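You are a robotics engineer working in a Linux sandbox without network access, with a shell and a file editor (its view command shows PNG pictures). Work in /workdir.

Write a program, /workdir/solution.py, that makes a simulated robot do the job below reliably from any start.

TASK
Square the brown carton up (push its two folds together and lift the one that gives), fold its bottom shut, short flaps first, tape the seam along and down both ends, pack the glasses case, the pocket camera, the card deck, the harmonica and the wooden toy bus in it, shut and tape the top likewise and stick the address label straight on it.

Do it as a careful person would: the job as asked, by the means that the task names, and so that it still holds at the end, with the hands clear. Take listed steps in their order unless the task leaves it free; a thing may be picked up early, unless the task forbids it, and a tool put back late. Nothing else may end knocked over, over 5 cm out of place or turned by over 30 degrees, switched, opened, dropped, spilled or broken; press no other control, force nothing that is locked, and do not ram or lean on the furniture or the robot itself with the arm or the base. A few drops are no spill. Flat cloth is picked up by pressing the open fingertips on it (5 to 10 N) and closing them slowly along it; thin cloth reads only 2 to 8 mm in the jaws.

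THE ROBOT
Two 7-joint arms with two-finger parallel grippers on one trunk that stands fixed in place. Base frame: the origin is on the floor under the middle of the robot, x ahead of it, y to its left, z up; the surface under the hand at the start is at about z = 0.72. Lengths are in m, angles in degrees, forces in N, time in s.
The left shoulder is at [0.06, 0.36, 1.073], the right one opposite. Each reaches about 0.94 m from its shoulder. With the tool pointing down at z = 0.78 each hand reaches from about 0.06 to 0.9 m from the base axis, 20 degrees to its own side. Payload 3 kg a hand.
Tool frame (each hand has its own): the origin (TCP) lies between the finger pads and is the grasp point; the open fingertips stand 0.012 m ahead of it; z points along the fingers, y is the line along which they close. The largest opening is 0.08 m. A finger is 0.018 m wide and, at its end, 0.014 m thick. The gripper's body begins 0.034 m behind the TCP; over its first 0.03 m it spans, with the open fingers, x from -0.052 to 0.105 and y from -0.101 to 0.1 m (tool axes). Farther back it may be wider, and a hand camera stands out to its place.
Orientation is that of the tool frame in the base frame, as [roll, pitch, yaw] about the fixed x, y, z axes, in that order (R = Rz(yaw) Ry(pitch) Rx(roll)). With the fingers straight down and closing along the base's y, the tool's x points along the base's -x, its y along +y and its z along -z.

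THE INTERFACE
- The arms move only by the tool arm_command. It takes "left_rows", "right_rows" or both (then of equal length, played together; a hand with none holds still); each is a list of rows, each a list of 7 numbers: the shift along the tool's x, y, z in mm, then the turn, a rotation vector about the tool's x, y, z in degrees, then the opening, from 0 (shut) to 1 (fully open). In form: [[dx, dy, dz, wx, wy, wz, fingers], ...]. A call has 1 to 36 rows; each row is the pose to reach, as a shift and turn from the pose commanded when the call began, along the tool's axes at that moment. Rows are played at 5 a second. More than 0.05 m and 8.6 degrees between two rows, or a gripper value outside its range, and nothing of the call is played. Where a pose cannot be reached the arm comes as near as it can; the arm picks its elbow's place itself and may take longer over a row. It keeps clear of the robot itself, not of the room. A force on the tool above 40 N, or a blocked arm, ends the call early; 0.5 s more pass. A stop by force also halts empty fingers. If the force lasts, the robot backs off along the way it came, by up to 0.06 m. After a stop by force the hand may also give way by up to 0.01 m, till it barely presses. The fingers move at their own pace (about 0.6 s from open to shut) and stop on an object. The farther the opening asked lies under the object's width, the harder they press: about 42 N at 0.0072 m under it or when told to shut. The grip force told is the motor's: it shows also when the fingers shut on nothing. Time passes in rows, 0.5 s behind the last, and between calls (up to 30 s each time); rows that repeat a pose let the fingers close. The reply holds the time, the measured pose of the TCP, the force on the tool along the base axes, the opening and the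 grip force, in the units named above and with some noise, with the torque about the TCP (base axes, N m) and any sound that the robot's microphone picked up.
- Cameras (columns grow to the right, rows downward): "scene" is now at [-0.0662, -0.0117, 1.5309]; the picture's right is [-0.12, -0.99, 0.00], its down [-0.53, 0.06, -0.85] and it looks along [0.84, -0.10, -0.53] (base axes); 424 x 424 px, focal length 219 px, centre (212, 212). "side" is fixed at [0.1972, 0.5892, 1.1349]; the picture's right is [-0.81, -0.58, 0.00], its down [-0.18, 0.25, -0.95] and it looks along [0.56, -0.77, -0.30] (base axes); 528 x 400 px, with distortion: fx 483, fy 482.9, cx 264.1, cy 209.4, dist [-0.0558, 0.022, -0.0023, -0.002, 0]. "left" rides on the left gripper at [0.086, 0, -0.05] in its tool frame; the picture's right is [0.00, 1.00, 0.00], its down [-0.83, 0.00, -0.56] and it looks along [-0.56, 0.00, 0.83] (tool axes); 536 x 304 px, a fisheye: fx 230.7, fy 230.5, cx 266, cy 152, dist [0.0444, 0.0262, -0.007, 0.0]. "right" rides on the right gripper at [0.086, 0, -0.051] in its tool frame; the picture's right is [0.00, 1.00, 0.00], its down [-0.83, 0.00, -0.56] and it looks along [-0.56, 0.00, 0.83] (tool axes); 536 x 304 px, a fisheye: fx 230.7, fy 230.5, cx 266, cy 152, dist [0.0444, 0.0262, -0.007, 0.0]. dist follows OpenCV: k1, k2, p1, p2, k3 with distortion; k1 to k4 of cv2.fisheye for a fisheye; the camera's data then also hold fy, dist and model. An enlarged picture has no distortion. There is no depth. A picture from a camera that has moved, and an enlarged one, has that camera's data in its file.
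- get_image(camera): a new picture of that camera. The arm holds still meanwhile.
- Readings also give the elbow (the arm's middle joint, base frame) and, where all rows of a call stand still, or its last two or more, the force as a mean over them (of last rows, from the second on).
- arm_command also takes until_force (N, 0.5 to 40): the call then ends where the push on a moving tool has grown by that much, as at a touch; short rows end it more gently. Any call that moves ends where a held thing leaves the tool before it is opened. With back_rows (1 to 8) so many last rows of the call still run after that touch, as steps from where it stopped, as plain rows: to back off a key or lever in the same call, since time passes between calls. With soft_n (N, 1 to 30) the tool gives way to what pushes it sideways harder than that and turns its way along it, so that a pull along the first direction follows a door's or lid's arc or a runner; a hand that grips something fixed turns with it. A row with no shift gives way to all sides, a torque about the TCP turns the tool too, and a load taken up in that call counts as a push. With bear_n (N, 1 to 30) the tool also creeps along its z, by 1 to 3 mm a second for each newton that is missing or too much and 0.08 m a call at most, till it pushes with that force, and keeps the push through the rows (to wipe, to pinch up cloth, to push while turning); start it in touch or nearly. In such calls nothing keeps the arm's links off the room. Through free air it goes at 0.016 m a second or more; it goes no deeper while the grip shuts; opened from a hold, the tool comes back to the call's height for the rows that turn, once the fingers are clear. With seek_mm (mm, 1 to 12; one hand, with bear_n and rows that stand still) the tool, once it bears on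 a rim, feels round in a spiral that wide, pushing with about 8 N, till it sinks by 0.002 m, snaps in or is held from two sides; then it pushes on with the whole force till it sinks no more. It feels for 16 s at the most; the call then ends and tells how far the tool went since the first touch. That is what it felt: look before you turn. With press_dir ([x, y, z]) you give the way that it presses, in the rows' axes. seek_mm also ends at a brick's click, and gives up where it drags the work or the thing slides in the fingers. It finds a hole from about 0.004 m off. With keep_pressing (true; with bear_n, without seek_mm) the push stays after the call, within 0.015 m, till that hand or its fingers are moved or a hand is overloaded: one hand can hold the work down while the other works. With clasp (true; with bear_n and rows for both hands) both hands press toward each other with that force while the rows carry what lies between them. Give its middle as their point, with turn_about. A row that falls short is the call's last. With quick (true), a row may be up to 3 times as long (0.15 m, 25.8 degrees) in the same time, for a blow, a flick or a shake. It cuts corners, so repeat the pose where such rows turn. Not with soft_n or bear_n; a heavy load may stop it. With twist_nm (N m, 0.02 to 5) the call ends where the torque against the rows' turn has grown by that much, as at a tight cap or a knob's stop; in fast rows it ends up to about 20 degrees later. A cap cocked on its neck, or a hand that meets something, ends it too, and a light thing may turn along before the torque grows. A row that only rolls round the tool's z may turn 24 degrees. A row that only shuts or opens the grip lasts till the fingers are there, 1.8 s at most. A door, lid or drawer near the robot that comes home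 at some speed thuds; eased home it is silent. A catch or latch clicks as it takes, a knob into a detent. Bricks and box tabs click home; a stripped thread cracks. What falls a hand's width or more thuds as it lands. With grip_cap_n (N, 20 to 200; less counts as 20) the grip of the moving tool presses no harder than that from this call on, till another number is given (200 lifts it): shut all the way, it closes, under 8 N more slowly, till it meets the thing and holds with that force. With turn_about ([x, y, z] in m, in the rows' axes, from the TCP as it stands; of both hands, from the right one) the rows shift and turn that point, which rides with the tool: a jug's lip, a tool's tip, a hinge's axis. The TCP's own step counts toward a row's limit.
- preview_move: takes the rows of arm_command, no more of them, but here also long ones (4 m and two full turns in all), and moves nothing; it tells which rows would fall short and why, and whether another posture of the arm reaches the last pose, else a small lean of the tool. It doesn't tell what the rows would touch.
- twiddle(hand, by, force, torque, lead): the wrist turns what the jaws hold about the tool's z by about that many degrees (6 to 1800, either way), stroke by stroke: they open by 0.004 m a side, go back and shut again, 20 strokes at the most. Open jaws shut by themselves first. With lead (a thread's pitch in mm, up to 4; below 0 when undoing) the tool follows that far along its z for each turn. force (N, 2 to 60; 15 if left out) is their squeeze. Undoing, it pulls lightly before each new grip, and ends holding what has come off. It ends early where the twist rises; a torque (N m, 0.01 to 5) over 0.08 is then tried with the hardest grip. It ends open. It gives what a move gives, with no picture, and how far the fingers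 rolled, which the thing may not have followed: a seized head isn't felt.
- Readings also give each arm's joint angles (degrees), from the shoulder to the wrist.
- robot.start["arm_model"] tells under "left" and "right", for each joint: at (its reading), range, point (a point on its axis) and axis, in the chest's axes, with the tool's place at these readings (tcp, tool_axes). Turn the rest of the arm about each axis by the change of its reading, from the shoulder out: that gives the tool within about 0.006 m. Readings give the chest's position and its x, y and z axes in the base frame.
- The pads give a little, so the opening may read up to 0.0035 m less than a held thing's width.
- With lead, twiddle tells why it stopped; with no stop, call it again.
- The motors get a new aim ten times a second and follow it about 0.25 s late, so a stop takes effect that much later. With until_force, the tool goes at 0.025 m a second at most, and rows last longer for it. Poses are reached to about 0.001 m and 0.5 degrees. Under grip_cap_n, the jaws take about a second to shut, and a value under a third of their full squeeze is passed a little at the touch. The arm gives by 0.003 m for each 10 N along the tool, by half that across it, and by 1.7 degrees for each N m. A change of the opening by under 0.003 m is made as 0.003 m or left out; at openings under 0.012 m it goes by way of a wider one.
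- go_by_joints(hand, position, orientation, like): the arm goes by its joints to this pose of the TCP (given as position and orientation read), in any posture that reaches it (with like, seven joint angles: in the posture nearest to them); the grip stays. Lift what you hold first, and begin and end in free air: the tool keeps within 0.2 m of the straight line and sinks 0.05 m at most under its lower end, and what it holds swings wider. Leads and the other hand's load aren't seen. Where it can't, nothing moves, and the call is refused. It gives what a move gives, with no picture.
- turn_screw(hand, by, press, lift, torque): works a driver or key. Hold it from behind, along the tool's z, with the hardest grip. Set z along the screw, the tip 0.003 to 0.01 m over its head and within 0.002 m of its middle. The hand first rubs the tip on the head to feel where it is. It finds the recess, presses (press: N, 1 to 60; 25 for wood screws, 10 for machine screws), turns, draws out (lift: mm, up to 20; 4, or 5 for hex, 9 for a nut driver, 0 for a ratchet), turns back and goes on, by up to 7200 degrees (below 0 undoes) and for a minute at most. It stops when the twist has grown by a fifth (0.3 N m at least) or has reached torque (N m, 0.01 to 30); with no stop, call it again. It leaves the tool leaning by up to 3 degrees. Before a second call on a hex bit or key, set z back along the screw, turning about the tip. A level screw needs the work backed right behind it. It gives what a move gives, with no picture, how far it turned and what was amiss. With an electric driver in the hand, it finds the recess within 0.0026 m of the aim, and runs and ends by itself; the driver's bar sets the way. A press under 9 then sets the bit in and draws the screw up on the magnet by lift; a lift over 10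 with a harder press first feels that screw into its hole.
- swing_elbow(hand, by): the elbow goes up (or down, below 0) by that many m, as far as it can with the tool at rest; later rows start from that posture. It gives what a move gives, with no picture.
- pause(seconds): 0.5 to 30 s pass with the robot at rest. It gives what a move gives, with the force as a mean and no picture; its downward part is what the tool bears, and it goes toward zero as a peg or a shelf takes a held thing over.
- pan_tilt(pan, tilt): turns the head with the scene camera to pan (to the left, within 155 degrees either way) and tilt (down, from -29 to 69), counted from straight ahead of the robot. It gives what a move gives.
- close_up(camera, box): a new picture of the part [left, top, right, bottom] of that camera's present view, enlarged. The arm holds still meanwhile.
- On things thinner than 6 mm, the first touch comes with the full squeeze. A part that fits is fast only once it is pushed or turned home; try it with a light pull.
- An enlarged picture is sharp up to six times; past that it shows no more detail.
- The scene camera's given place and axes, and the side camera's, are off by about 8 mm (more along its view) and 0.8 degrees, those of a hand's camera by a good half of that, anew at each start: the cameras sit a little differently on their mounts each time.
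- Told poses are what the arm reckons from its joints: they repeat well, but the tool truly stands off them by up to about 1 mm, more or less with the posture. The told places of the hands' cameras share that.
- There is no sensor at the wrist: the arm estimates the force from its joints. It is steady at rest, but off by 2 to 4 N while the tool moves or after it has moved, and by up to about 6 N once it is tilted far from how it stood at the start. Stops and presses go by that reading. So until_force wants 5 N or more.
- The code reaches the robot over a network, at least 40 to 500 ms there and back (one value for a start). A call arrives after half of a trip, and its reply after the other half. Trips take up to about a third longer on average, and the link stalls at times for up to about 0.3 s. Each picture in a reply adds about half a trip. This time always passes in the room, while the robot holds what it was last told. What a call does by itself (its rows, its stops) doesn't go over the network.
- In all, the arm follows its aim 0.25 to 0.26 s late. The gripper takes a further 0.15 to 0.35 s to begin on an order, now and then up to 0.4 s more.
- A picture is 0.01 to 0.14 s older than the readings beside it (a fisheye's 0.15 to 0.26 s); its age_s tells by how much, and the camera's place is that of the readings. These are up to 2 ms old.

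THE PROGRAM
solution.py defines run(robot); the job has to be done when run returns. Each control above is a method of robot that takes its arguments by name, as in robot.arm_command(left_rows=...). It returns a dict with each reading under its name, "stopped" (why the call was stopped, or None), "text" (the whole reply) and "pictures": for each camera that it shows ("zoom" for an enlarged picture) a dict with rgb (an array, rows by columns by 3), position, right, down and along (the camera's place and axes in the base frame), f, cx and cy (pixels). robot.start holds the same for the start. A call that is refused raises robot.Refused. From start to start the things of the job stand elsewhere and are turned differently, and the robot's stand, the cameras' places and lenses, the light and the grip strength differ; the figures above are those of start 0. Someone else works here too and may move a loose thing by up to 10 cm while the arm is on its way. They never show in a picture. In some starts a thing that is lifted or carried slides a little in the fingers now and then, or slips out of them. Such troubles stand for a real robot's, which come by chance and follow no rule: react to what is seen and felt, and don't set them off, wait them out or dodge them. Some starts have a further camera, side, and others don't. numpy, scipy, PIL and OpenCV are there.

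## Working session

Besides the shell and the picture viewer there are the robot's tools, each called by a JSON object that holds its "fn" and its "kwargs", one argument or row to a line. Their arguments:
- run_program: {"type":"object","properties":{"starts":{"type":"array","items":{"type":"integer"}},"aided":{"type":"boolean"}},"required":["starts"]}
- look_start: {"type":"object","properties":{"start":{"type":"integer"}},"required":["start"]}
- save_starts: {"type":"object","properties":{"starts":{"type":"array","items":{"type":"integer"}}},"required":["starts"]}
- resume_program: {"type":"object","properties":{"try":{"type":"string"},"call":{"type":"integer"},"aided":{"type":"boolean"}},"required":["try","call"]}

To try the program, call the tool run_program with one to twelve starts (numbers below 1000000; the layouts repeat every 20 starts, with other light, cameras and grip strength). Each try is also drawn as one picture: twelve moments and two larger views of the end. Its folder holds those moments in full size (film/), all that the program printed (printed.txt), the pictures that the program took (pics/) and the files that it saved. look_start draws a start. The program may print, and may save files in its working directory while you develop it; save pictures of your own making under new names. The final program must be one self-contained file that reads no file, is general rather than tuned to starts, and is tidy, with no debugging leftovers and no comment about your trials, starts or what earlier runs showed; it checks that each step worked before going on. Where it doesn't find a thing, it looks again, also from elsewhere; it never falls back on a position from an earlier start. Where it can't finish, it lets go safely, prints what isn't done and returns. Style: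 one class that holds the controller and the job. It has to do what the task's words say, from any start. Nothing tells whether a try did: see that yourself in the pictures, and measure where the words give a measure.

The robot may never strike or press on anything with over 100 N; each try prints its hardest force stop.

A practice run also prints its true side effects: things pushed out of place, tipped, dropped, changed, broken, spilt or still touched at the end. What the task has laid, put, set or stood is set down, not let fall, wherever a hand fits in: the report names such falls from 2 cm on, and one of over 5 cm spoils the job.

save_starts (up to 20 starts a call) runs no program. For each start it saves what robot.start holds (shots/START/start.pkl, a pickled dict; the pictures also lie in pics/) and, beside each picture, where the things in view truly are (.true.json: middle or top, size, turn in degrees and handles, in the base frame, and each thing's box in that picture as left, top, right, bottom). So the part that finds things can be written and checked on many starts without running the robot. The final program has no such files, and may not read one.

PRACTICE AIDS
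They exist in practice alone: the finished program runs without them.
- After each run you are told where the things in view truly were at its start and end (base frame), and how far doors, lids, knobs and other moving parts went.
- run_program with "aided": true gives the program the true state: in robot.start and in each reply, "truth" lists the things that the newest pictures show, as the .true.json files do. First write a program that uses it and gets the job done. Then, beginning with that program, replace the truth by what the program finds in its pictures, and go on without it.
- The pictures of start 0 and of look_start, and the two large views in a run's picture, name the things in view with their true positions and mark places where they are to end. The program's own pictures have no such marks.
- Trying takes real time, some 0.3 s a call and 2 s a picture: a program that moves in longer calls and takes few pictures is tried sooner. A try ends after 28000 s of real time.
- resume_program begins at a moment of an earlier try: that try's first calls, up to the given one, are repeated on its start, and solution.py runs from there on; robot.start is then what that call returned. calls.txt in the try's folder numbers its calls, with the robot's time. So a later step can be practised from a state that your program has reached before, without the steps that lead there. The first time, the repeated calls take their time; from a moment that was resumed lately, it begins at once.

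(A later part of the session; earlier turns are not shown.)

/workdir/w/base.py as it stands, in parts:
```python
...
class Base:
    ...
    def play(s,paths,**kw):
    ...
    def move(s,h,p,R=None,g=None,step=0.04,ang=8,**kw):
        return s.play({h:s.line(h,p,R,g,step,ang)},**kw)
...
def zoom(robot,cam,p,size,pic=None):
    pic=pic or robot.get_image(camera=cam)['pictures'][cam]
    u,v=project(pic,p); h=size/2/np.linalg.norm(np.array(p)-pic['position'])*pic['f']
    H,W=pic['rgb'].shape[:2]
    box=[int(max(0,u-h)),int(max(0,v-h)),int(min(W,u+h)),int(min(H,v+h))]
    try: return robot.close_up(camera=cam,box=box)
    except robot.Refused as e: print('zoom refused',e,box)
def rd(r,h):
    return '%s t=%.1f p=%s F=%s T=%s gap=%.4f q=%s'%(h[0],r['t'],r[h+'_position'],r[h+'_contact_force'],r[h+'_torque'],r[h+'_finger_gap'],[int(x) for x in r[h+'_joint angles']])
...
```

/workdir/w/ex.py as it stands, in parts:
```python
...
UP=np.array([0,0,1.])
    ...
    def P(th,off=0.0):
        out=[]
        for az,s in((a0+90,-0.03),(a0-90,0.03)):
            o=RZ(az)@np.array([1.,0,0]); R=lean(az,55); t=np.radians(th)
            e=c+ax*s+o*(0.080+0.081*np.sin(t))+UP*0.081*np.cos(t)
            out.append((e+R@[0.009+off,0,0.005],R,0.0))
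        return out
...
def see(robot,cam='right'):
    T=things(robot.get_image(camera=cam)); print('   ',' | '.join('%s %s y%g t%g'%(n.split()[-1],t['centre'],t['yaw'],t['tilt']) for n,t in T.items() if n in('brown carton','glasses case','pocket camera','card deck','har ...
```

{"fn": "resume_program", "kwargs": {
  "try": "047_start1",
  "call": 149,
  "aided": true
}}

```text
start 1: the program crashed; ended at 325 s after 20 calls; force stops 0; side effects: none; picture: runs/049_start1/film.png
truly, at the start (base frame, m): brown carton middle [0.705, -0.11, 0.731], turned -90.0 degrees; glasses case middle [0.87, 0.12, 0.746], turned -90.0 degrees; brown carton inside top [0.66, -0.11, 0.812], turned -90.0 degrees; pocket camera middle [0.77, 0.195, 0.743], turned -90.0 degrees; card deck middle [0.77, 0.074, 0.738], turned -90.0 degrees; harmonica middle [0.66, 0.12, 0.739], turned -90.0 degrees; wooden toy bus middle [0.695, -0.465, 0.746], turned -90.0 degrees; address label middle [0.825, -0.475, 0.804], turned -90.0 degrees; brown carton back bottom flap middle [0.614, -0.27, 0.74], turned to 0.0 degrees (shut 90.0, open 0.0); brown carton front bottom flap middle [0.614, -0.11, 0.731], turned to 0.0 degrees (shut 90.0, open 0.0); brown carton left bottom flap middle [0.618, -0.08, 0.737], turned to 0.0 degrees (shut 90.0, open 0.0); brown carton back wall middle [0.705, -0.27, 0.74], turned to 178.0 degrees (shut 90.0, open 0.0); brown carton left wall middle [0.705, -0.08, 0.737], turned to 2.0 degrees (shut 90.0, open 0.0); green work board middle [0.735, -0.21, 0.724], turned -90.0 degrees; brown carton back top flap middle [0.796, -0.27, 0.74], turned to 0.0 degrees (shut 90.0, open 0.0); brown carton left top flap middle [0.792, -0.08, 0.737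], turned to 0.0 degrees (shut 90.0, open 0.0)
truly, at the end (base frame, m): brown carton middle [0.602, -0.22, 0.781], turned 92.0 degrees; glasses case middle [0.87, 0.12, 0.746], turned -90.0 degrees; pocket camera middle [0.59, 0.089, 0.743], turned -90.0 degrees; card deck middle [0.77, 0.074, 0.738], turned -90.0 degrees; harmonica middle [0.66, 0.12, 0.739], turned -90.0 degrees; address label middle [0.825, -0.475, 0.804], turned -90.0 degrees; brown carton right wall middle [0.68, -0.108, 0.781], turned to 92.0 degrees (shut 90.0, open 0.0); brown carton right top flap middle [0.68, -0.108, 0.869], turned to 0.5 degrees (shut 90.0, open 0.0); brown carton front top flap middle [0.578, -0.221, 0.865], turned to -36.1 degrees (shut 90.0, open 0.0); green work board middle [0.735, -0.21, 0.724], turned -90.0 degrees; small soap dish middle [0.785, 0.43, 0.732], turned -90.0 degrees; round guest soap middle [0.775, 0.51, 0.73], turned -90.0 degrees; brown carton back wall middle [0.766, -0.219, 0.781], turned to 88.0 degrees (shut 90.0, open 0.0); cotton pad jar middle [0.785, 0.59, 0.751], turned -90.0 degrees; brown carton back top flap middle [0.79, -0.218, 0.865], turned to -36.3 degrees (shut 90.0, open 0.0); brown carton left bottom flap middle [0.689, -0.291, 0.735], turned to 89.9 degrees (shut 90.0, open 0.0)
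truly, parts that move: brown carton back bottom flap turns from 90 (shut) to 0 (open) degrees: 0 at the start, 0 to 90.2 on the way, 90.2 at the end; brown carton front bottom flap turns from 90 (shut) to 0 (open) degrees: 0 at the start, 0 to 90.2 on the way, 90.2 at the end; brown carton left bottom flap turns from 90 (shut) to 0 (open) degrees: 0 at the start, 0 to 89.9 on the way, 89.9 at the end; brown carton back wall turns from 90 (shut) to 0 (open) degrees: 178 at the start, 88 to 178 on the way, 88 at the end; brown carton left wall turns from 90 (shut) to 0 (open) degrees: 2 at the start, 2 to 92 on the way, 92 at the end; brown carton back top flap turns from 90 (shut) to 0 (open) degrees: 0 at the start, -36.3 to 0 on the way, -36.3 at the end; brown carton left top flap turns from 90 (shut) to 0 (open) degrees: 0 at the start, -0.2 to 0 on the way, -0.2 at the end; brown carton front top flap turns from 90 (shut) to 0 (open) degrees: -36.1 at the start, -36.1 to -36.1 on the way, -36.1 at the end
grab F=[0.7, -0.1, 1.7] T=[-0.04, -0.09, 0.1] F=[0.45, 0.04, 1.87] T=[0.03, -0.16, 0.13] F=[0.55, -0.92, -0.71] T=[0.09, -0.16, 0.04] 0.055
    carton [0.602, -0.22, 0.781] y92 t90 | case [0.87, 0.12, 0.746] y-90 t0 | camera [0.59, 0.089, 0.743] y-90 t0 | deck [0.77, 0.074, 0.738] y-90 t0 | harmonica [0.66, 0.12, 0.739] y-90 t0 | bus [0.695, -0.465, 0.746] y-90 t0
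NOTE stopped in row 4 (right hand): the held thing left the tool; the commanded pose is now the measured one
STOP r t=325.2 p=[0.5897, 0.0895, 0.7795] F=[0.1, -0.9, -1.3] T=[0.09, 0.13, -0.11] gap=0.0499 q=[46, 46, -7, 96, 34, 31, 102]
```

```bash
cd /workdir; ls; ls runs | tail -20; cat w/base.py
```

```text
pics
runs
shots
solution.py
start0
w
030_start1
031_start1
032_start1
033_start1
034_start1
035_start1
036_start1
037_start1
038_start1
039_start1
040_start1
041_start1
042_start1
043_start1
044_start1
045_start1
046_start1
047_start1
048_start1
049_start1
import numpy as np, cv2, pickle
from scipy.spatial.transform import Rotation as Rot

def unit(v):
    v=np.asarray(v,float); return v/np.linalg.norm(v)
def frame(z,y=None,x=None):
    z=unit(z)
    if y is not None:
        y=np.asarray(y,float); y=unit(y-z*(y@z)); x=np.cross(y,z)
    else:
        x=np.asarray(x,float); x=unit(x-z*(x@z)); y=np.cross(z,x)
    return np.column_stack([x,y,z])
DOWN=frame([0,0,-1],[0,1,0])
class Base:
    def __init__(s,robot):
        s.r=robot; s.last=robot.start; s.P={}; s.R={}; s.g={}
        for h in('left','right'): s.sync(h); s.g[h]=min(1,s.last[h+'_finger_gap']/0.08)
    def sync(s,h):
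        s.P[h]=np.array(s.last[h+'_position'],float); s.R[h]=Rot.from_euler('xyz',s.last[h+'_orientation'],degrees=True).as_matrix()
    def rows(s,h,poses):
        P0,R0=s.P[h],s.R[h]
        return [[*map(float,R0.T@(p-P0)*1000),*map(float,Rot.from_matrix(R0.T@R).as_rotvec(degrees=True)),float(g)] for p,R,g in poses]
    def line(s,h,p,R=None,g=None,step=0.04,ang=8,n=None):
        p=np.asarray(p,float); R=s.R[h] if R is None else R; g=s.g[h] if g is None else g
        rv=Rot.from_matrix(s.R[h].T@R).as_rotvec()
        n=n or max(1,int(np.ceil(max(np.linalg.norm(p-s.P[h])/step,np.degrees(np.linalg.norm(rv))/ang))))
        return [(s.P[h]+(p-s.P[h])*k/n, s.R[h]@Rot.from_rotvec(rv*k/n).as_matrix(), g) for k in range(1,n+1)]
    def play(s,paths,**kw):
        n=max(len(p) for p in paths.values())
        paths={h:p+[p[-1]]*(n-len(p)) for h,p in paths.items()}
        for i in range(0,n,36):
            s.last=s.r.arm_command(**{h+'_rows':s.rows(h,p[i:i+36]) for h,p in paths.items()},**kw)
            for h,p in paths.items(): s.P[h],s.R[h],s.g[h]=p[i:i+36][-1]
            extra=[l for l in s.last['text'].split('\n') if not l.startswith(('t:','left_','right_','chest','head pan','left joints allow','right joints allow','stops so far'))]
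            if extra: print('NOTE',' / '.join(extra)[:330])
            for h in paths:
                e=np.linalg.norm(s.P[h]-s.last[h+'_position'])
                if e>0.022 and not s.last['stopped']: print('OFF',h,np.round(s.P[h],3),s.last[h+'_position'])
            if s.last['stopped'] or any('short' in l for l in extra):
                for h in paths: s.sync(h)
                if not kw.get('until_force') and not getattr(s,'go_on',0): raise SystemExit('STOP '+' '.join(rd(s.last,h) for h in paths))
                break
        return s.last
    def move(s,h,p,R=None,g=None,step=0.04,ang=8,**kw):
        return s.play({h:s.line(h,p,R,g,step,ang)},**kw)
def RX(a): return Rot.from_euler('x',a,degrees=True).as_matrix()
def RY(a): return Rot.from_euler('y',a,degrees=True).as_matrix()
def RZ(a): return Rot.from_euler('z',a,degrees=True).as_matrix()
def project(pic,p):
    d=np.asarray(p,float)-np.array(pic['position']); x,y,z=d@pic['right'],d@pic['down'],d@pic['along']
    fy=pic.get('fy',pic['f'])
    if pic.get('model')=='fisheye':
        r=np.hypot(x,y); t=np.arctan2(r,z); k=pic['dist']; td=t*(1+k[0]*t**2+k[1]*t**4+k[2]*t**6+k[3]*t**8); sc=td/np.maximum(r,1e-9)
        return np.stack([pic['cx']+pic['f']*x*sc,pic['cy']+fy*y*sc],-1)
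    return np.stack([pic['cx']+pic['f']*x/z,pic['cy']+fy*y/z],-1)
def things(r):
    t=r.get('truth',[]); t=t['things'] if isinstance(t,dict) else t
    return {x['name']:x for x in t}
def zoom(robot,cam,p,size,pic=None):
    pic=pic or robot.get_image(camera=cam)['pictures'][cam]
    u,v=project(pic,p); h=size/2/np.linalg.norm(np.array(p)-pic['position'])*pic['f']
    H,W=pic['rgb'].shape[:2]
    box=[int(max(0,u-h)),int(max(0,v-h)),int(min(W,u+h)),int(min(H,v+h))]
    try: return robot.close_up(camera=cam,box=box)
    except robot.Refused as e: print('zoom refused',e,box)
def rd(r,h):
    return '%s t=%.1f p=%s F=%s T=%s gap=%.4f q=%s'%(h[0],r['t'],r[h+'_position'],r[h+'_contact_force'],r[h+'_torque'],r[h+'_finger_gap'],[int(x) for x in r[h+'_joint angles']])
def ang(robot,cam='scene'):
    T=things(robot.get_image(camera=cam)); o=[]
    for n,t in sorted(T.items()):
        if 'now' in t and 'carton' in n: o.append('%s=%g'%(''.join(w[:2] for w in n.split()[2:]),t['now']))
    c=T.get('brown carton',{})
    return ' '.join(o)+' | %s yaw %s tilt %s'%(c.get('centre'),c.get('yaw'),c.get('tilt')),T
def F(r): return 'FL=%s FR=%s'%(r.get('left_mean force',r['left_contact_force']),r.get('right_mean force',r['right_contact_force']))
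def gunframe(psi,al):
    s=RZ(psi)@np.array([1,0,0]); a=np.radians(al); z=np.array([0,0,1.])
    u=np.sin(a)*s-np.cos(a)*z; v=-np.cos(a)*s-np.sin(a)*z
    return np.column_stack([u,v,np.cross(u,v)])
def FR(r,h='right'): return 'F=%s T=%s'%(r.get(h+'_mean force',r[h+'_contact_force']),r[h+'_torque'])
```

```bash
cd /workdir; cat w/ex.py; echo ------; sed -n '/^def run/,$p' runs/049/solution.py; cat runs/049_start1/printed.txt
```

```text
ZB=0.729
def both(b,L,R,n=None,step=0.04,**k):
    n=max(n or 1,len(b.line('left',*L,step=step)),len(b.line('right',*R,step=step)))
    return b.play({'left':b.line('left',*L,n=n),'right':b.line('right',*R,n=n)},**k)
def carton(robot):
    s,T=ang(robot); print(s)
    for cam in ('left','right'):
        if not all('brown carton '+n+' wall' in T for n in('left','right')): T.update(things(robot.get_image(camera=cam)))
    W=[T.get('brown carton '+n+' wall') for n in('left','right')]
    if all(W):
        a,c=[np.array(w['centre']) for w in W]; print('   centre',(a+c)/2,'axis',np.round(unit(a-c),3)); return (a+c)/2,unit(a-c),T
    print('walls not seen',list(T)); return None,None,T
def square(b,robot):
    x=0.668; T0=things(robot.get_image(camera='scene'))['brown carton']; M=RZ(T0['yaw']+90); O=np.array([*T0['centre'][:2],0]); print('start',T0)
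    def poses(*a): return [(O+M@(p-[0.705,-0.11,0]),M@R,g) for p,R,g in poses0(*a)]
    def poses0(th,fl,fr,shift,lamL,lamR):
        t=np.radians(th)
        A=np.array([x,0.0-shift,ZB+0.0035]); C=A+[0,-0.22-0.16*np.cos(t),0.16*np.sin(t)]
        RL=RX(-lamL)@RZ(-90)@DOWN; RR=RX(-lamR)@RZ(90)@DOWN
        l=np.radians(lamL)
        pl=np.array([x,A[1]+0.009+0.004*np.sin(2*l),ZB+0.012*np.cos(l)+0.009*np.sin(l)+np.interp(th,[25,50],[0.002,0.006])])+np.array(fl)/1800
        r=0.003*np.sin(min(t,np.pi/2))
        pr=C-RR@np.array([-0.009-r,0,0.0045])+np.array(fr)/[1800,1800,3000]
        return (pl,RL,0.0),(pr,RR,0.0)
    def force(th,P,T):
        t=np.radians(th); return np.array([0,P*np.cos(t)+T*np.sin(t),-P*np.sin(t)+T*np.cos(t)])
    L,R=poses(2,[0,12,0],[0,-12,0],0,0,0)
    both(b,(L[0]+[0,0,0.06],L[1],0.0),(R[0]+[0,0,0.06],R[1],0.0)); both(b,L,R,step=0.01)
    both(b,*poses(2,[0,-31,0],[0,31,0],0,0,0),n=10)
    S=np.array([(2,31,0,0,0,0),(5,28,0,0,0,0),(10,22,1,0,0,0),(17,18,2,0,0,3),(25,14,3,0.008,0,8),(35,11,3,0.025,0,16),(45,10,3,0.045,8,25),(55,10,3,0.065,16,33),(65,11,3,0.085,25,40),(75,12,3,0.095,32,44),(86,12,3,0.095,35,45)])
    PL=[];PR=[]
    for k in np.linspace(0,10,37)[1:]:
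        th,P,T,shift,lamL,lamR=[np.interp(k,range(11),S[:,j]) for j in range(6)]
        fr=force(th,P,T); L,R=poses(th,[0,-fr[1]*np.interp(th,[25,35,86],[1,0.6,0.3]),0],fr,shift,lamL,lamR); PL.append(L); PR.append(R)
    r=b.play({'left':PL,'right':PR}); print(F(r),ang(robot)[0])
    PL=[];PR=[]
    for th in np.arange(89,135.1,2):
        L,R=poses(th,[0,0,0],force(th,np.interp(th,[86,100,120,135],[12,10,5,2]),3),0.095,35,45); back=np.interp(th,[87,95,135],[0,0.012,0.12])
        PL.append((L[0]+[0,back,back*1.5],L[1],0.0)); PR.append(R)
    r=b.play({'left':PL,'right':PR}); print(F(r),ang(robot)[0])
    r=robot.pause(seconds=30); print(F(r))
    b.play({'right':[poses(th,[0,0,0],[0,0,0],0.095,35,45)[1] for th in np.arange(130,79,-5)]})
    b.move('right',b.P['right']+[0,-0.03,0.04])
def clasp(h,c,n,half,a,g,be=12):
    n=np.array(n,float)*(-1 if h=='left' else 1); ax=n*(-1 if h=='left' else 1)
    d=Rot.from_rotvec(ax*np.radians(a)).apply([0,0,-1.]); be=np.radians(be)
    return np.array(c)-n*(half+0.012*np.cos(be)+0.009*np.sin(be)),frame(np.cos(be)*n+np.sin(be)*d,x=np.sin(be)*n-np.cos(be)*d),g
def roll(b,robot,c,n,half,c2,top,g=0.4,a0=-90,n2=None):
    n2=n if n2 is None else n2
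    C=lambda c,half,a,n=n:(clasp('left',c,n,half,a,g),clasp('right',c,n,half,a,g))
    up=np.array([0,0,1.])
    both(b,*C(c+up*0.08,half+0.04,a0)); both(b,*C(c,half+0.02,a0),step=0.02)
    r=both(b,*C(c,half-0.0065,a0),step=0.004); print('clasp',F(robot.pause(seconds=0.6)),ang(robot)[0])
    both(b,*C([c[0],c[1],top],half-0.0065,a0),step=0.02)
    P=[C(np.r_[(c+(c2-c)*k/15)[:2],top],half-0.0065,a0+6*k,unit(n+(n2-n)*k/15)) for k in range(1,16)]
    b.play({'left':[p[0] for p in P],'right':[p[1] for p in P]}); print('rolled',F(robot.pause(seconds=0.6))); carton(robot)
    both(b,*C(c2+up*0.006,half-0.0065,a0+90,n2),step=0.02); both(b,*C(c2,half-0.0065,a0+90,n2),step=0.002); print('down',F(robot.pause(seconds=0.6)))
    both(b,*C(c2,half+0.02,a0+90,n2),step=0.006); both(b,*C(c2+up*0.15,half+0.06,a0+90,n2))
def dump(T):
    for k,t in T.items():
        if 'carton' in k and 'centre' in t: print(k[13:],t.get('centre'),t.get('pivot'),t.get('now'))
UP=np.array([0,0,1.])
def sfpose(h,c,ax,x,hh,lam=15,gam=15):
    o=ax*(1 if h=='left' else -1); far=np.cross(ax,UP); l=np.radians(lam); g=np.radians(gam)
    z=-o*np.sin(l)-UP*np.cos(l); ot=o*np.cos(l)-UP*np.sin(l)
    R=frame(z,x=-far*np.cos(g)+ot*np.sin(g))
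    sy=-np.sign(R[:,1]@o)
    tip=c+o*(0.110-x)+UP*hh+far*0.005
    return tip-R@np.array([0,sy*0.047,0.012]),R,1.0
def shorts(b,robot,c,ax,hold=10):
    P=lambda x,hh:(sfpose('left',c,ax,x,hh),sfpose('right',c,ax,x,hh))
    both(b,*P(-0.04,0.12)); both(b,*P(-0.025,0.058))
    K=[(-0.012,0.056),(0.002,0.055),(0.017,0.05),(0.028,0.04),(0.034,0.028),(0.038,0.014),(0.038,0.002),(0.038,-0.008)]
    K=[P(*[np.interp(t,range(8),[k[j] for k in K]) for j in(0,1)]) for t in np.arange(0,7.1,0.5)]
    b.play({'left':[k[0] for k in K],'right':[k[1] for k in K]}); print(F(robot.pause(seconds=0.6)),ang(robot)[0])
    both(b,*P(0.037,-0.025),step=0.004); both(b,*P(0.031,-0.035),step=0.003); print(F(robot.pause(seconds=hold)),ang(robot)[0])
    both(b,*P(0.03,0.11),step=0.03); print(ang(robot)[0])
def yaw(b,robot,c,psi0,c2,psi1,z=0.975,lift=0.06):
    def pin(psi,z,g,cc): return np.array([cc[0],cc[1],z])+RZ(psi)@[-0.0817,0,0],RZ(psi-90)@DOWN,g
    b.move('right',*pin(psi0,z+0.06,0.4,c)); b.move('right',*pin(psi0,z,0.4,c),step=0.02); r=b.play({'right':[pin(psi0,z,0.0,c)]*5},grip_cap_n=20)
    b.move('right',*pin(psi0,z+lift,0.0,c),step=0.015)
    b.play({'right':[pin(psi0+(psi1-psi0)*k/18,z+lift,0.0,c+(c2-c)*k/18) for k in range(1,19)]})
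    b.move('right',*pin(psi1,z,0.0,c2),step=0.007); b.play({'right':[pin(psi1,z,0.3,c2)]*4}); b.move('right',*pin(psi1,z+0.05,0.3,c2))
def lean(az,lam,cam=1):
    o=RZ(az)@np.array([1.,0,0]); l=np.radians(lam)
    return frame(-o*np.sin(l)-UP*np.cos(l),x=-o*cam)
def touch(p,n,R,g=0.0,press=0.0):
    m=R.T@n; d=0.009*abs(m[0])+(0.014+0.04*g)*abs(m[1])
    return p+n*(d-press)-R[:,2]*0.012,R,g
def lfpose(h,c,ax,s,r,th,R,press=0.0,g=0.0):
    o=np.cross(UP,ax)*(1 if h=='left' else -1); t=np.radians(th); n=o*np.cos(t)+UP*np.sin(t)
    return touch(c+ax*s+o*(0.0817-r*np.sin(t))+UP*r*np.cos(t)+n*0.00175,n,R,g,press)
def longs(b,robot,c,ax):
    a0=np.degrees(np.arctan2(ax[1],ax[0])); RL=lean(a0+135,45); RR=lean(a0-65,48,-1)
    P=lambda th,pr=0.0:(lfpose('left',c,ax,-0.055,0.06,th,RL,pr),lfpose('right',c,ax,-0.025,0.045,th,RR,pr))
    L,R=P(0,-0.02); both(b,(L[0]+UP*0.06,RL,0.0),(R[0]+UP*0.06,RR,0.0)); both(b,L,R)
    K=[P(th,np.interp(th,[0,30,80,90],[0,0.002,0.002,0.004])) for th in range(0,91,5)]
    b.play({'left':[k[0] for k in K],'right':[k[1] for k in K]}); print(F(robot.pause(seconds=0.6)),ang(robot)[0])
    b.play({'left':[lfpose('left',c,ax,-0.055-0.004*k,0.06+0.0043*k,90,RL,0.004,0.125*k) for k in range(1,6)]}); print(F(robot.pause(seconds=0.6)),ang(robot)[0])
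    b.move('right',b.P['right']+[0,-0.03,0.05]); b.move('left',b.P['left']-UP*0.003); print(F(robot.pause(seconds=0.6)),ang(robot)[0])
TG=RY(-20)@DOWN; PG=np.array([0.68,-0.622,0.7565]); tcpG=PG-[0.870,-0.656,0.758]
def getgun(b,robot):
    b.move('right',[0.68,-0.4,1.02],RZ(45)@DOWN,0.7); b.move('right',PG+[-0.02,0,0.12],TG,0.7)
    b.move('right',PG+[0,0,0.012],step=0.02); b.move('right',PG,step=0.003)
    b.play({'right':[(PG,TG,0.0)]*6},grip_cap_n=200); print(rd(b.last,'right'))
    b.move('right',PG+[0,0,0.04],step=0.01); b.move('right',[0.66,-0.6,1.0])
def gunpose(c,psi,s,z,al):
    G=gunframe(psi,al); return c+RZ(psi)@[s,0,0]+UP*z+G@tcpG,G@TG,0.0
def gunpath(b,c,psi,K,step=0.008):
    out=[]
    for a,e in zip(K,K[1:]):
        a,e=np.array(a),np.array(e); n=int(np.ceil(max(np.linalg.norm((e-a)[:2])/step,abs(e[2]-a[2])/3,1)))
        out+=[gunpose(c,psi,*(a+(e-a)*k/n)) for k in range(1,n+1)]
    return b.play({'right':out})
def snap(robot,cam,p=None,size=0.3):
    r=robot.get_image(camera=cam)
    if p is not None: zoom(robot,cam,p,size,r['pictures'][cam])
    return things(r)
def prev(b,robot,tag,**paths):
    n=max(len(p) for p in paths.values()); paths={h:p+[p[-1]]*(n-len(p)) for h,p in paths.items()}
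    try: t=robot.preview_move(**{h+'_rows':b.rows(h,p) for h,p in paths.items()})['text']
    except robot.Refused as e: t='REFUSED '+str(e)
    print(tag,'|',' / '.join(l for l in t.split('\n') if not l.startswith(('t:','left_','right_','chest','head pan')))[:260])
def flip(b,robot,c,n,c2,n2,z0=0.84):
    half=0.0835; g=0.9; z1=ZB+0.9128-z0
    C=lambda c,z,half,a,n:[clasp(h,[c[0],c[1],z],n,half,a,g,12*np.cos(np.radians(a))) for h in('left','right')]
    both(b,*C(c,1.0,half+0.06,-90,n)); both(b,*C(c,0.93,half+0.04,-180,n)); both(b,*C(c,z0,half+0.02,-180,n),step=0.02)
    both(b,*C(c,z0,half-0.0065,-180,n),step=0.004); print('clasp',F(robot.pause(seconds=0.6)),ang(robot)[0])
    both(b,*C(c,0.92,half-0.0065,-180,n),step=0.02)
    P=[C(c+(c2-c)*k/30,0.92,half-0.0065,-180+6*k,unit(n+(n2-n)*k/30)) for k in range(1,31)]
    b.play({'left':[p[0] for p in P],'right':[p[1] for p in P]}); print('rolled',F(robot.pause(seconds=0.6))); carton(robot)
    both(b,*C(c2,z1+0.008,half-0.0065,0,n2),step=0.02); both(b,*C(c2,z1-0.001,half-0.0065,0,n2),step=0.002); print('down',F(robot.pause(seconds=0.6)))
    print(rd(b.last,'left')); print(rd(b.last,'right'))
    both(b,*C(c2,z1,half+0.02,0,n2),step=0.006); both(b,*C(c2,1.0,half+0.06,0,n2))
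def prebend(b,robot,c,ax,top=68):
    a0=np.degrees(np.arctan2(ax[1],ax[0]))
    def P(th,off=0.0):
        out=[]
        for az,s in((a0+90,-0.03),(a0-90,0.03)):
            o=RZ(az)@np.array([1.,0,0]); R=lean(az,55); t=np.radians(th)
            e=c+ax*s+o*(0.080+0.081*np.sin(t))+UP*0.081*np.cos(t)
            out.append((e+R@[0.009+off,0,0.005],R,0.0))
        return out
    L,R=P(0,0.015); both(b,(L[0]+UP*0.04,L[1],0.0),(R[0]+UP*0.04,R[1],0.0)); both(b,L,R)
    K=[P(th) for th in np.arange(0,top+1,top/12)]
    b.play({'left':[k[0] for k in K],'right':[k[1] for k in K]}); print(F(robot.pause(seconds=0.6)),ang(robot)[0])
    K=[P(th,0.003) for th in np.arange(top,15,-10)]+[P(15,0.03)]
    b.play({'left':[k[0] for k in K],'right':[k[1] for k in K]})
def turn(b,robot,c,az0,c2,az1,rad,z,lift,lam=0,k=-90):
    def pin(az,z,g,cc): o=RZ(az)@np.array([1.,0,0]); return np.array([cc[0],cc[1],z])+o*rad,Rot.from_rotvec(np.cross(UP,o)*np.radians(lam)).as_matrix()@RZ(az+k)@DOWN,g
    b.move('right',*pin(az0,z+0.06,0.4,c)); b.move('right',*pin(az0,z,0.4,c),step=0.02); b.play({'right':[pin(az0,z,0.0,c)]*5},grip_cap_n=20)
    b.play({'right':[pin(az0,z+lift,0.0,c)]*2+[pin(az0+(az1-az0)*j/18,z+lift,0.0,c+(c2-c)*j/18) for j in range(1,19)]})
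    b.move('right',*pin(az1,z,0.0,c2),step=0.007); b.play({'right':[pin(az1,z,0.3,c2)]*4}); b.move('right',*pin(az1,z+0.05,0.3,c2))
def grab(b,robot,h,p,R,g=1.0):
    p=np.array(p); b.move(h,[p[0],p[1],max(b.P[h][2],p[2]+0.1)],R,g); b.move(h,p+UP*0.025); b.move(h,p,step=0.01); f0=b.last
    b.play({h:[(p,R,0.0)]*7},grip_cap_n=20); f1=b.last
    b.move(h,p+UP*0.03,step=0.01); print('grab',FR(f0,h),FR(f1,h),FR(robot.pause(seconds=0.6),h),b.last[h+'_finger_gap'])
def bring(b,robot,p,R,S,RS):
    grab(b,robot,'left',p,R); b.move('left',[p[0],p[1],p[2]+0.06]); b.move('left',[S[0],S[1],p[2]+0.06],RS); b.move('left',[S[0],S[1],p[2]+0.008]); b.move('left',[S[0],S[1],p[2]+0.001],step=0.004)
    b.play({'left':[(b.P['left'],RS,1.0)]*4}); b.move('left',b.P['left']+UP*0.06); b.move('left',[0.55,0.42,0.98],RZ(-90)@DOWN)
TI=RY(15)@DOWN
def inpose(c,ax,lam,h,g,ds=0.0):
    Y=RZ(np.degrees(np.arctan2(ax[1],ax[0]))-90); l=np.radians(lam)
    return c+ax*(-0.0785*np.sin(l)+ds)+UP*h,Y@RX(-lam)@TI,g
def put(b,robot,c,ax,lam,h,w,M=np.eye(3)):
    I=lambda *a:(lambda p,R,g:(p,M@R,g))(*inpose(c,ax,*a))
    b.move('right',[*b.P['right'][:2],0.985]); b.move('right',*I(0,0.25,0.0)); b.move('right',*I(0,0.17,0.0),step=0.03); r=b.move('right',*I(0,max(h,0.08),0.0),step=0.015); print('in',FR(r))
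    r=b.move('right',*I(lam,h+0.012,0.0),step=0.012,ang=4); print('low',FR(r)); r=b.move('right',*I(lam,h,0.0),step=0.004); print('down',rd(r,'right'))
    g=min(1,(w+0.012)/0.08); b.play({'right':[I(lam,h,g)]*4}); b.move('right',*I(lam,h+0.03,g),step=0.015); b.move('right',*I(0,0.085,g)); see(robot)
def push(b,robot,c,ax,sg):
    I=lambda *a:inpose(c,ax,*a)
    b.play({'right':[I(0,0.085,0.0)]*3}); b.move('right',*I(11*sg,0.06,0.0)); r=b.move('right',*I(11*sg,0.031,0.0),step=0.008); print('pusher',FR(r))
    r=b.play({'right':[I(11*sg*(1-k/10),0.031,k/10,0.0002*k*sg) for k in range(1,11)]+[I(0,0.031,1.0,0.002*sg)]}); print('pushed',FR(r))
    b.move('right',*I(0,0.085,0.8)); see(robot)
def see(robot,cam='right'):
    T=things(robot.get_image(camera=cam)); print('   ',' | '.join('%s %s y%g t%g'%(n.split()[-1],t['centre'],t['yaw'],t['tilt']) for n,t in T.items() if n in('brown carton','glasses case','pocket camera','card deck','harmonica','wooden toy bus') )); return T
------
grab F=[0.7, -0.1, 1.7] T=[-0.04, -0.09, 0.1] F=[0.45, 0.04, 1.87] T=[0.03, -0.16, 0.13] F=[0.55, -0.92, -0.71] T=[0.09, -0.16, 0.04] 0.055
    carton [0.602, -0.22, 0.781] y92 t90 | case [0.87, 0.12, 0.746] y-90 t0 | camera [0.59, 0.089, 0.743] y-90 t0 | deck [0.77, 0.074, 0.738] y-90 t0 | harmonica [0.66, 0.12, 0.739] y-90 t0 | bus [0.695, -0.465, 0.746] y-90 t0
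NOTE stopped in row 4 (right hand): the held thing left the tool; the commanded pose is now the measured one
STOP r t=325.2 p=[0.5897, 0.0895, 0.7795] F=[0.1, -0.9, -1.3] T=[0.09, 0.13, -0.11] gap=0.0499 q=[46, 46, -7, 96, 34, 31, 102]sed: can't read runs/049/solution.py: No such file or directory
```

```bash
cd /workdir; ls runs/049_start1 runs/049_start1/pics; sed -n '/^def run/,$p' solution.py; cat runs/049_start1/calls.txt | tail -30
```

```text
runs/049_start1:
calls.txt
film
film.png
pics
printed.txt
solution.py

runs/049_start1/pics:
183_right.json
183_right.png
199_right.json
199_right.png
def run(robot):
    b=Base(robot); c=np.array([0.684,-0.2195,0.7365]); ax=RZ(92)@np.array([1.,0,0])
    S=np.array([0.59,0.09]); RL=RZ(-90)@DOWN; RS=RZ(-90)@TI
    def take(n,z):
        b.move('right',[S[0],S[1],0.98],RS,1.0); t=see(robot)[n]
        grab(b,robot,'right',[*t['centre'][:2],z],RZ(t['yaw']%180-90)@RS)
    out=lambda:b.move('right',*inpose(c,ax,0,0.25,0.8),step=0.025)
    bring(b,robot,np.array([0.77,0.195,0.746]),RL,S,RL)
    take('pocket camera',0.748); put(b,robot,c,ax,-25,0.031,0.055); push(b,robot,c,ax,1); out()
    b.move('right',[0.66,-0.465,0.98],RZ(90)@TI); grab(b,robot,'right',[0.695,-0.465,0.758],RY(-19)@RZ(90)@TI); b.move('right',[0.66,-0.465,0.87])
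    put(b,robot,c,ax,18,0.036,0.039); push(b,robot,c,ax,-1); out()
    bring(b,robot,np.array([0.77,0.074,0.746]),RX(-15)@RL,S,RX(-15)@RL)
    take('card deck',0.748); put(b,robot,c,ax,0,0.028,0.057); out()
    R=lean(165,47); p=np.array([0.87+0.0174,0.16,0.729+0.045])
    b.move('left',p+[-0.01,0,0.08],R,0.0); b.move('left',p+[0,0,0.015]); print(FR(b.move('left',p,step=0.004),'left')); print(FR(b.move('left',p+[-0.09,0,0],step=0.01),'left'))
    b.move('left',b.P['left']+[0,0,0.1]); b.move('left',[0.72,0.12,0.93],RL,1.0); see(robot,'left')
140 275.7 s arm_command
141 278.8 s arm_command
142 283.4 s arm_command
143 285.1 s arm_command
144 286.9 s arm_command
145 287.9 s arm_command
146 290.2 s arm_command
147 290.3 s get_image
148 290.4 s get_image
149 290.6 s get_image
150 292.4 s arm_command
151 294.4 s arm_command
152 295.7 s arm_command
153 299.1 s arm_command
154 300.5 s arm_command
155 301.7 s pause
156 302.5 s arm_command
157 304.3 s arm_command
158 305.3 s arm_command
159 306.4 s arm_command
160 308.2 s arm_command
161 309.2 s arm_command
162 311.8 s arm_command
163 315.8 s arm_command
164 315.9 s get_image
165 317.5 s arm_command
166 319.3 s arm_command
167 320.5 s arm_command
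168 323.7 s arm_command
169 325.2 s arm_command
```

```bash
cd /workdir
cat w/base.py w/ex.py > solution.py; cat >> solution.py <<'EOF'
def run(robot):
    b=Base(robot); print(rd(b.last,'right')); b.g['right']=1.0
    T=see(robot); print(T['pocket camera'])
    p=b.P['right'].copy(); R=b.R['right']
    zoom(robot,'right',[0.59,0.089,0.745],0.14)
    r=b.play({'right':[(p,R,0.0)]*7},grip_cap_n=20); print(r['text'][-700:]); print(rd(r,'right'),r['right_gripper_force'])
    zoom(robot,'right',[0.59,0.089,0.745],0.14); print(see(robot)['pocket camera'])
    b.go_on=1
    for k in range(3):
        r=b.move('right',p+UP*0.006*(k+1)); print(rd(r,'right'),r['right_gripper_force']); print(see(robot)['pocket camera'])
EOF
```

```text
(no output)
```

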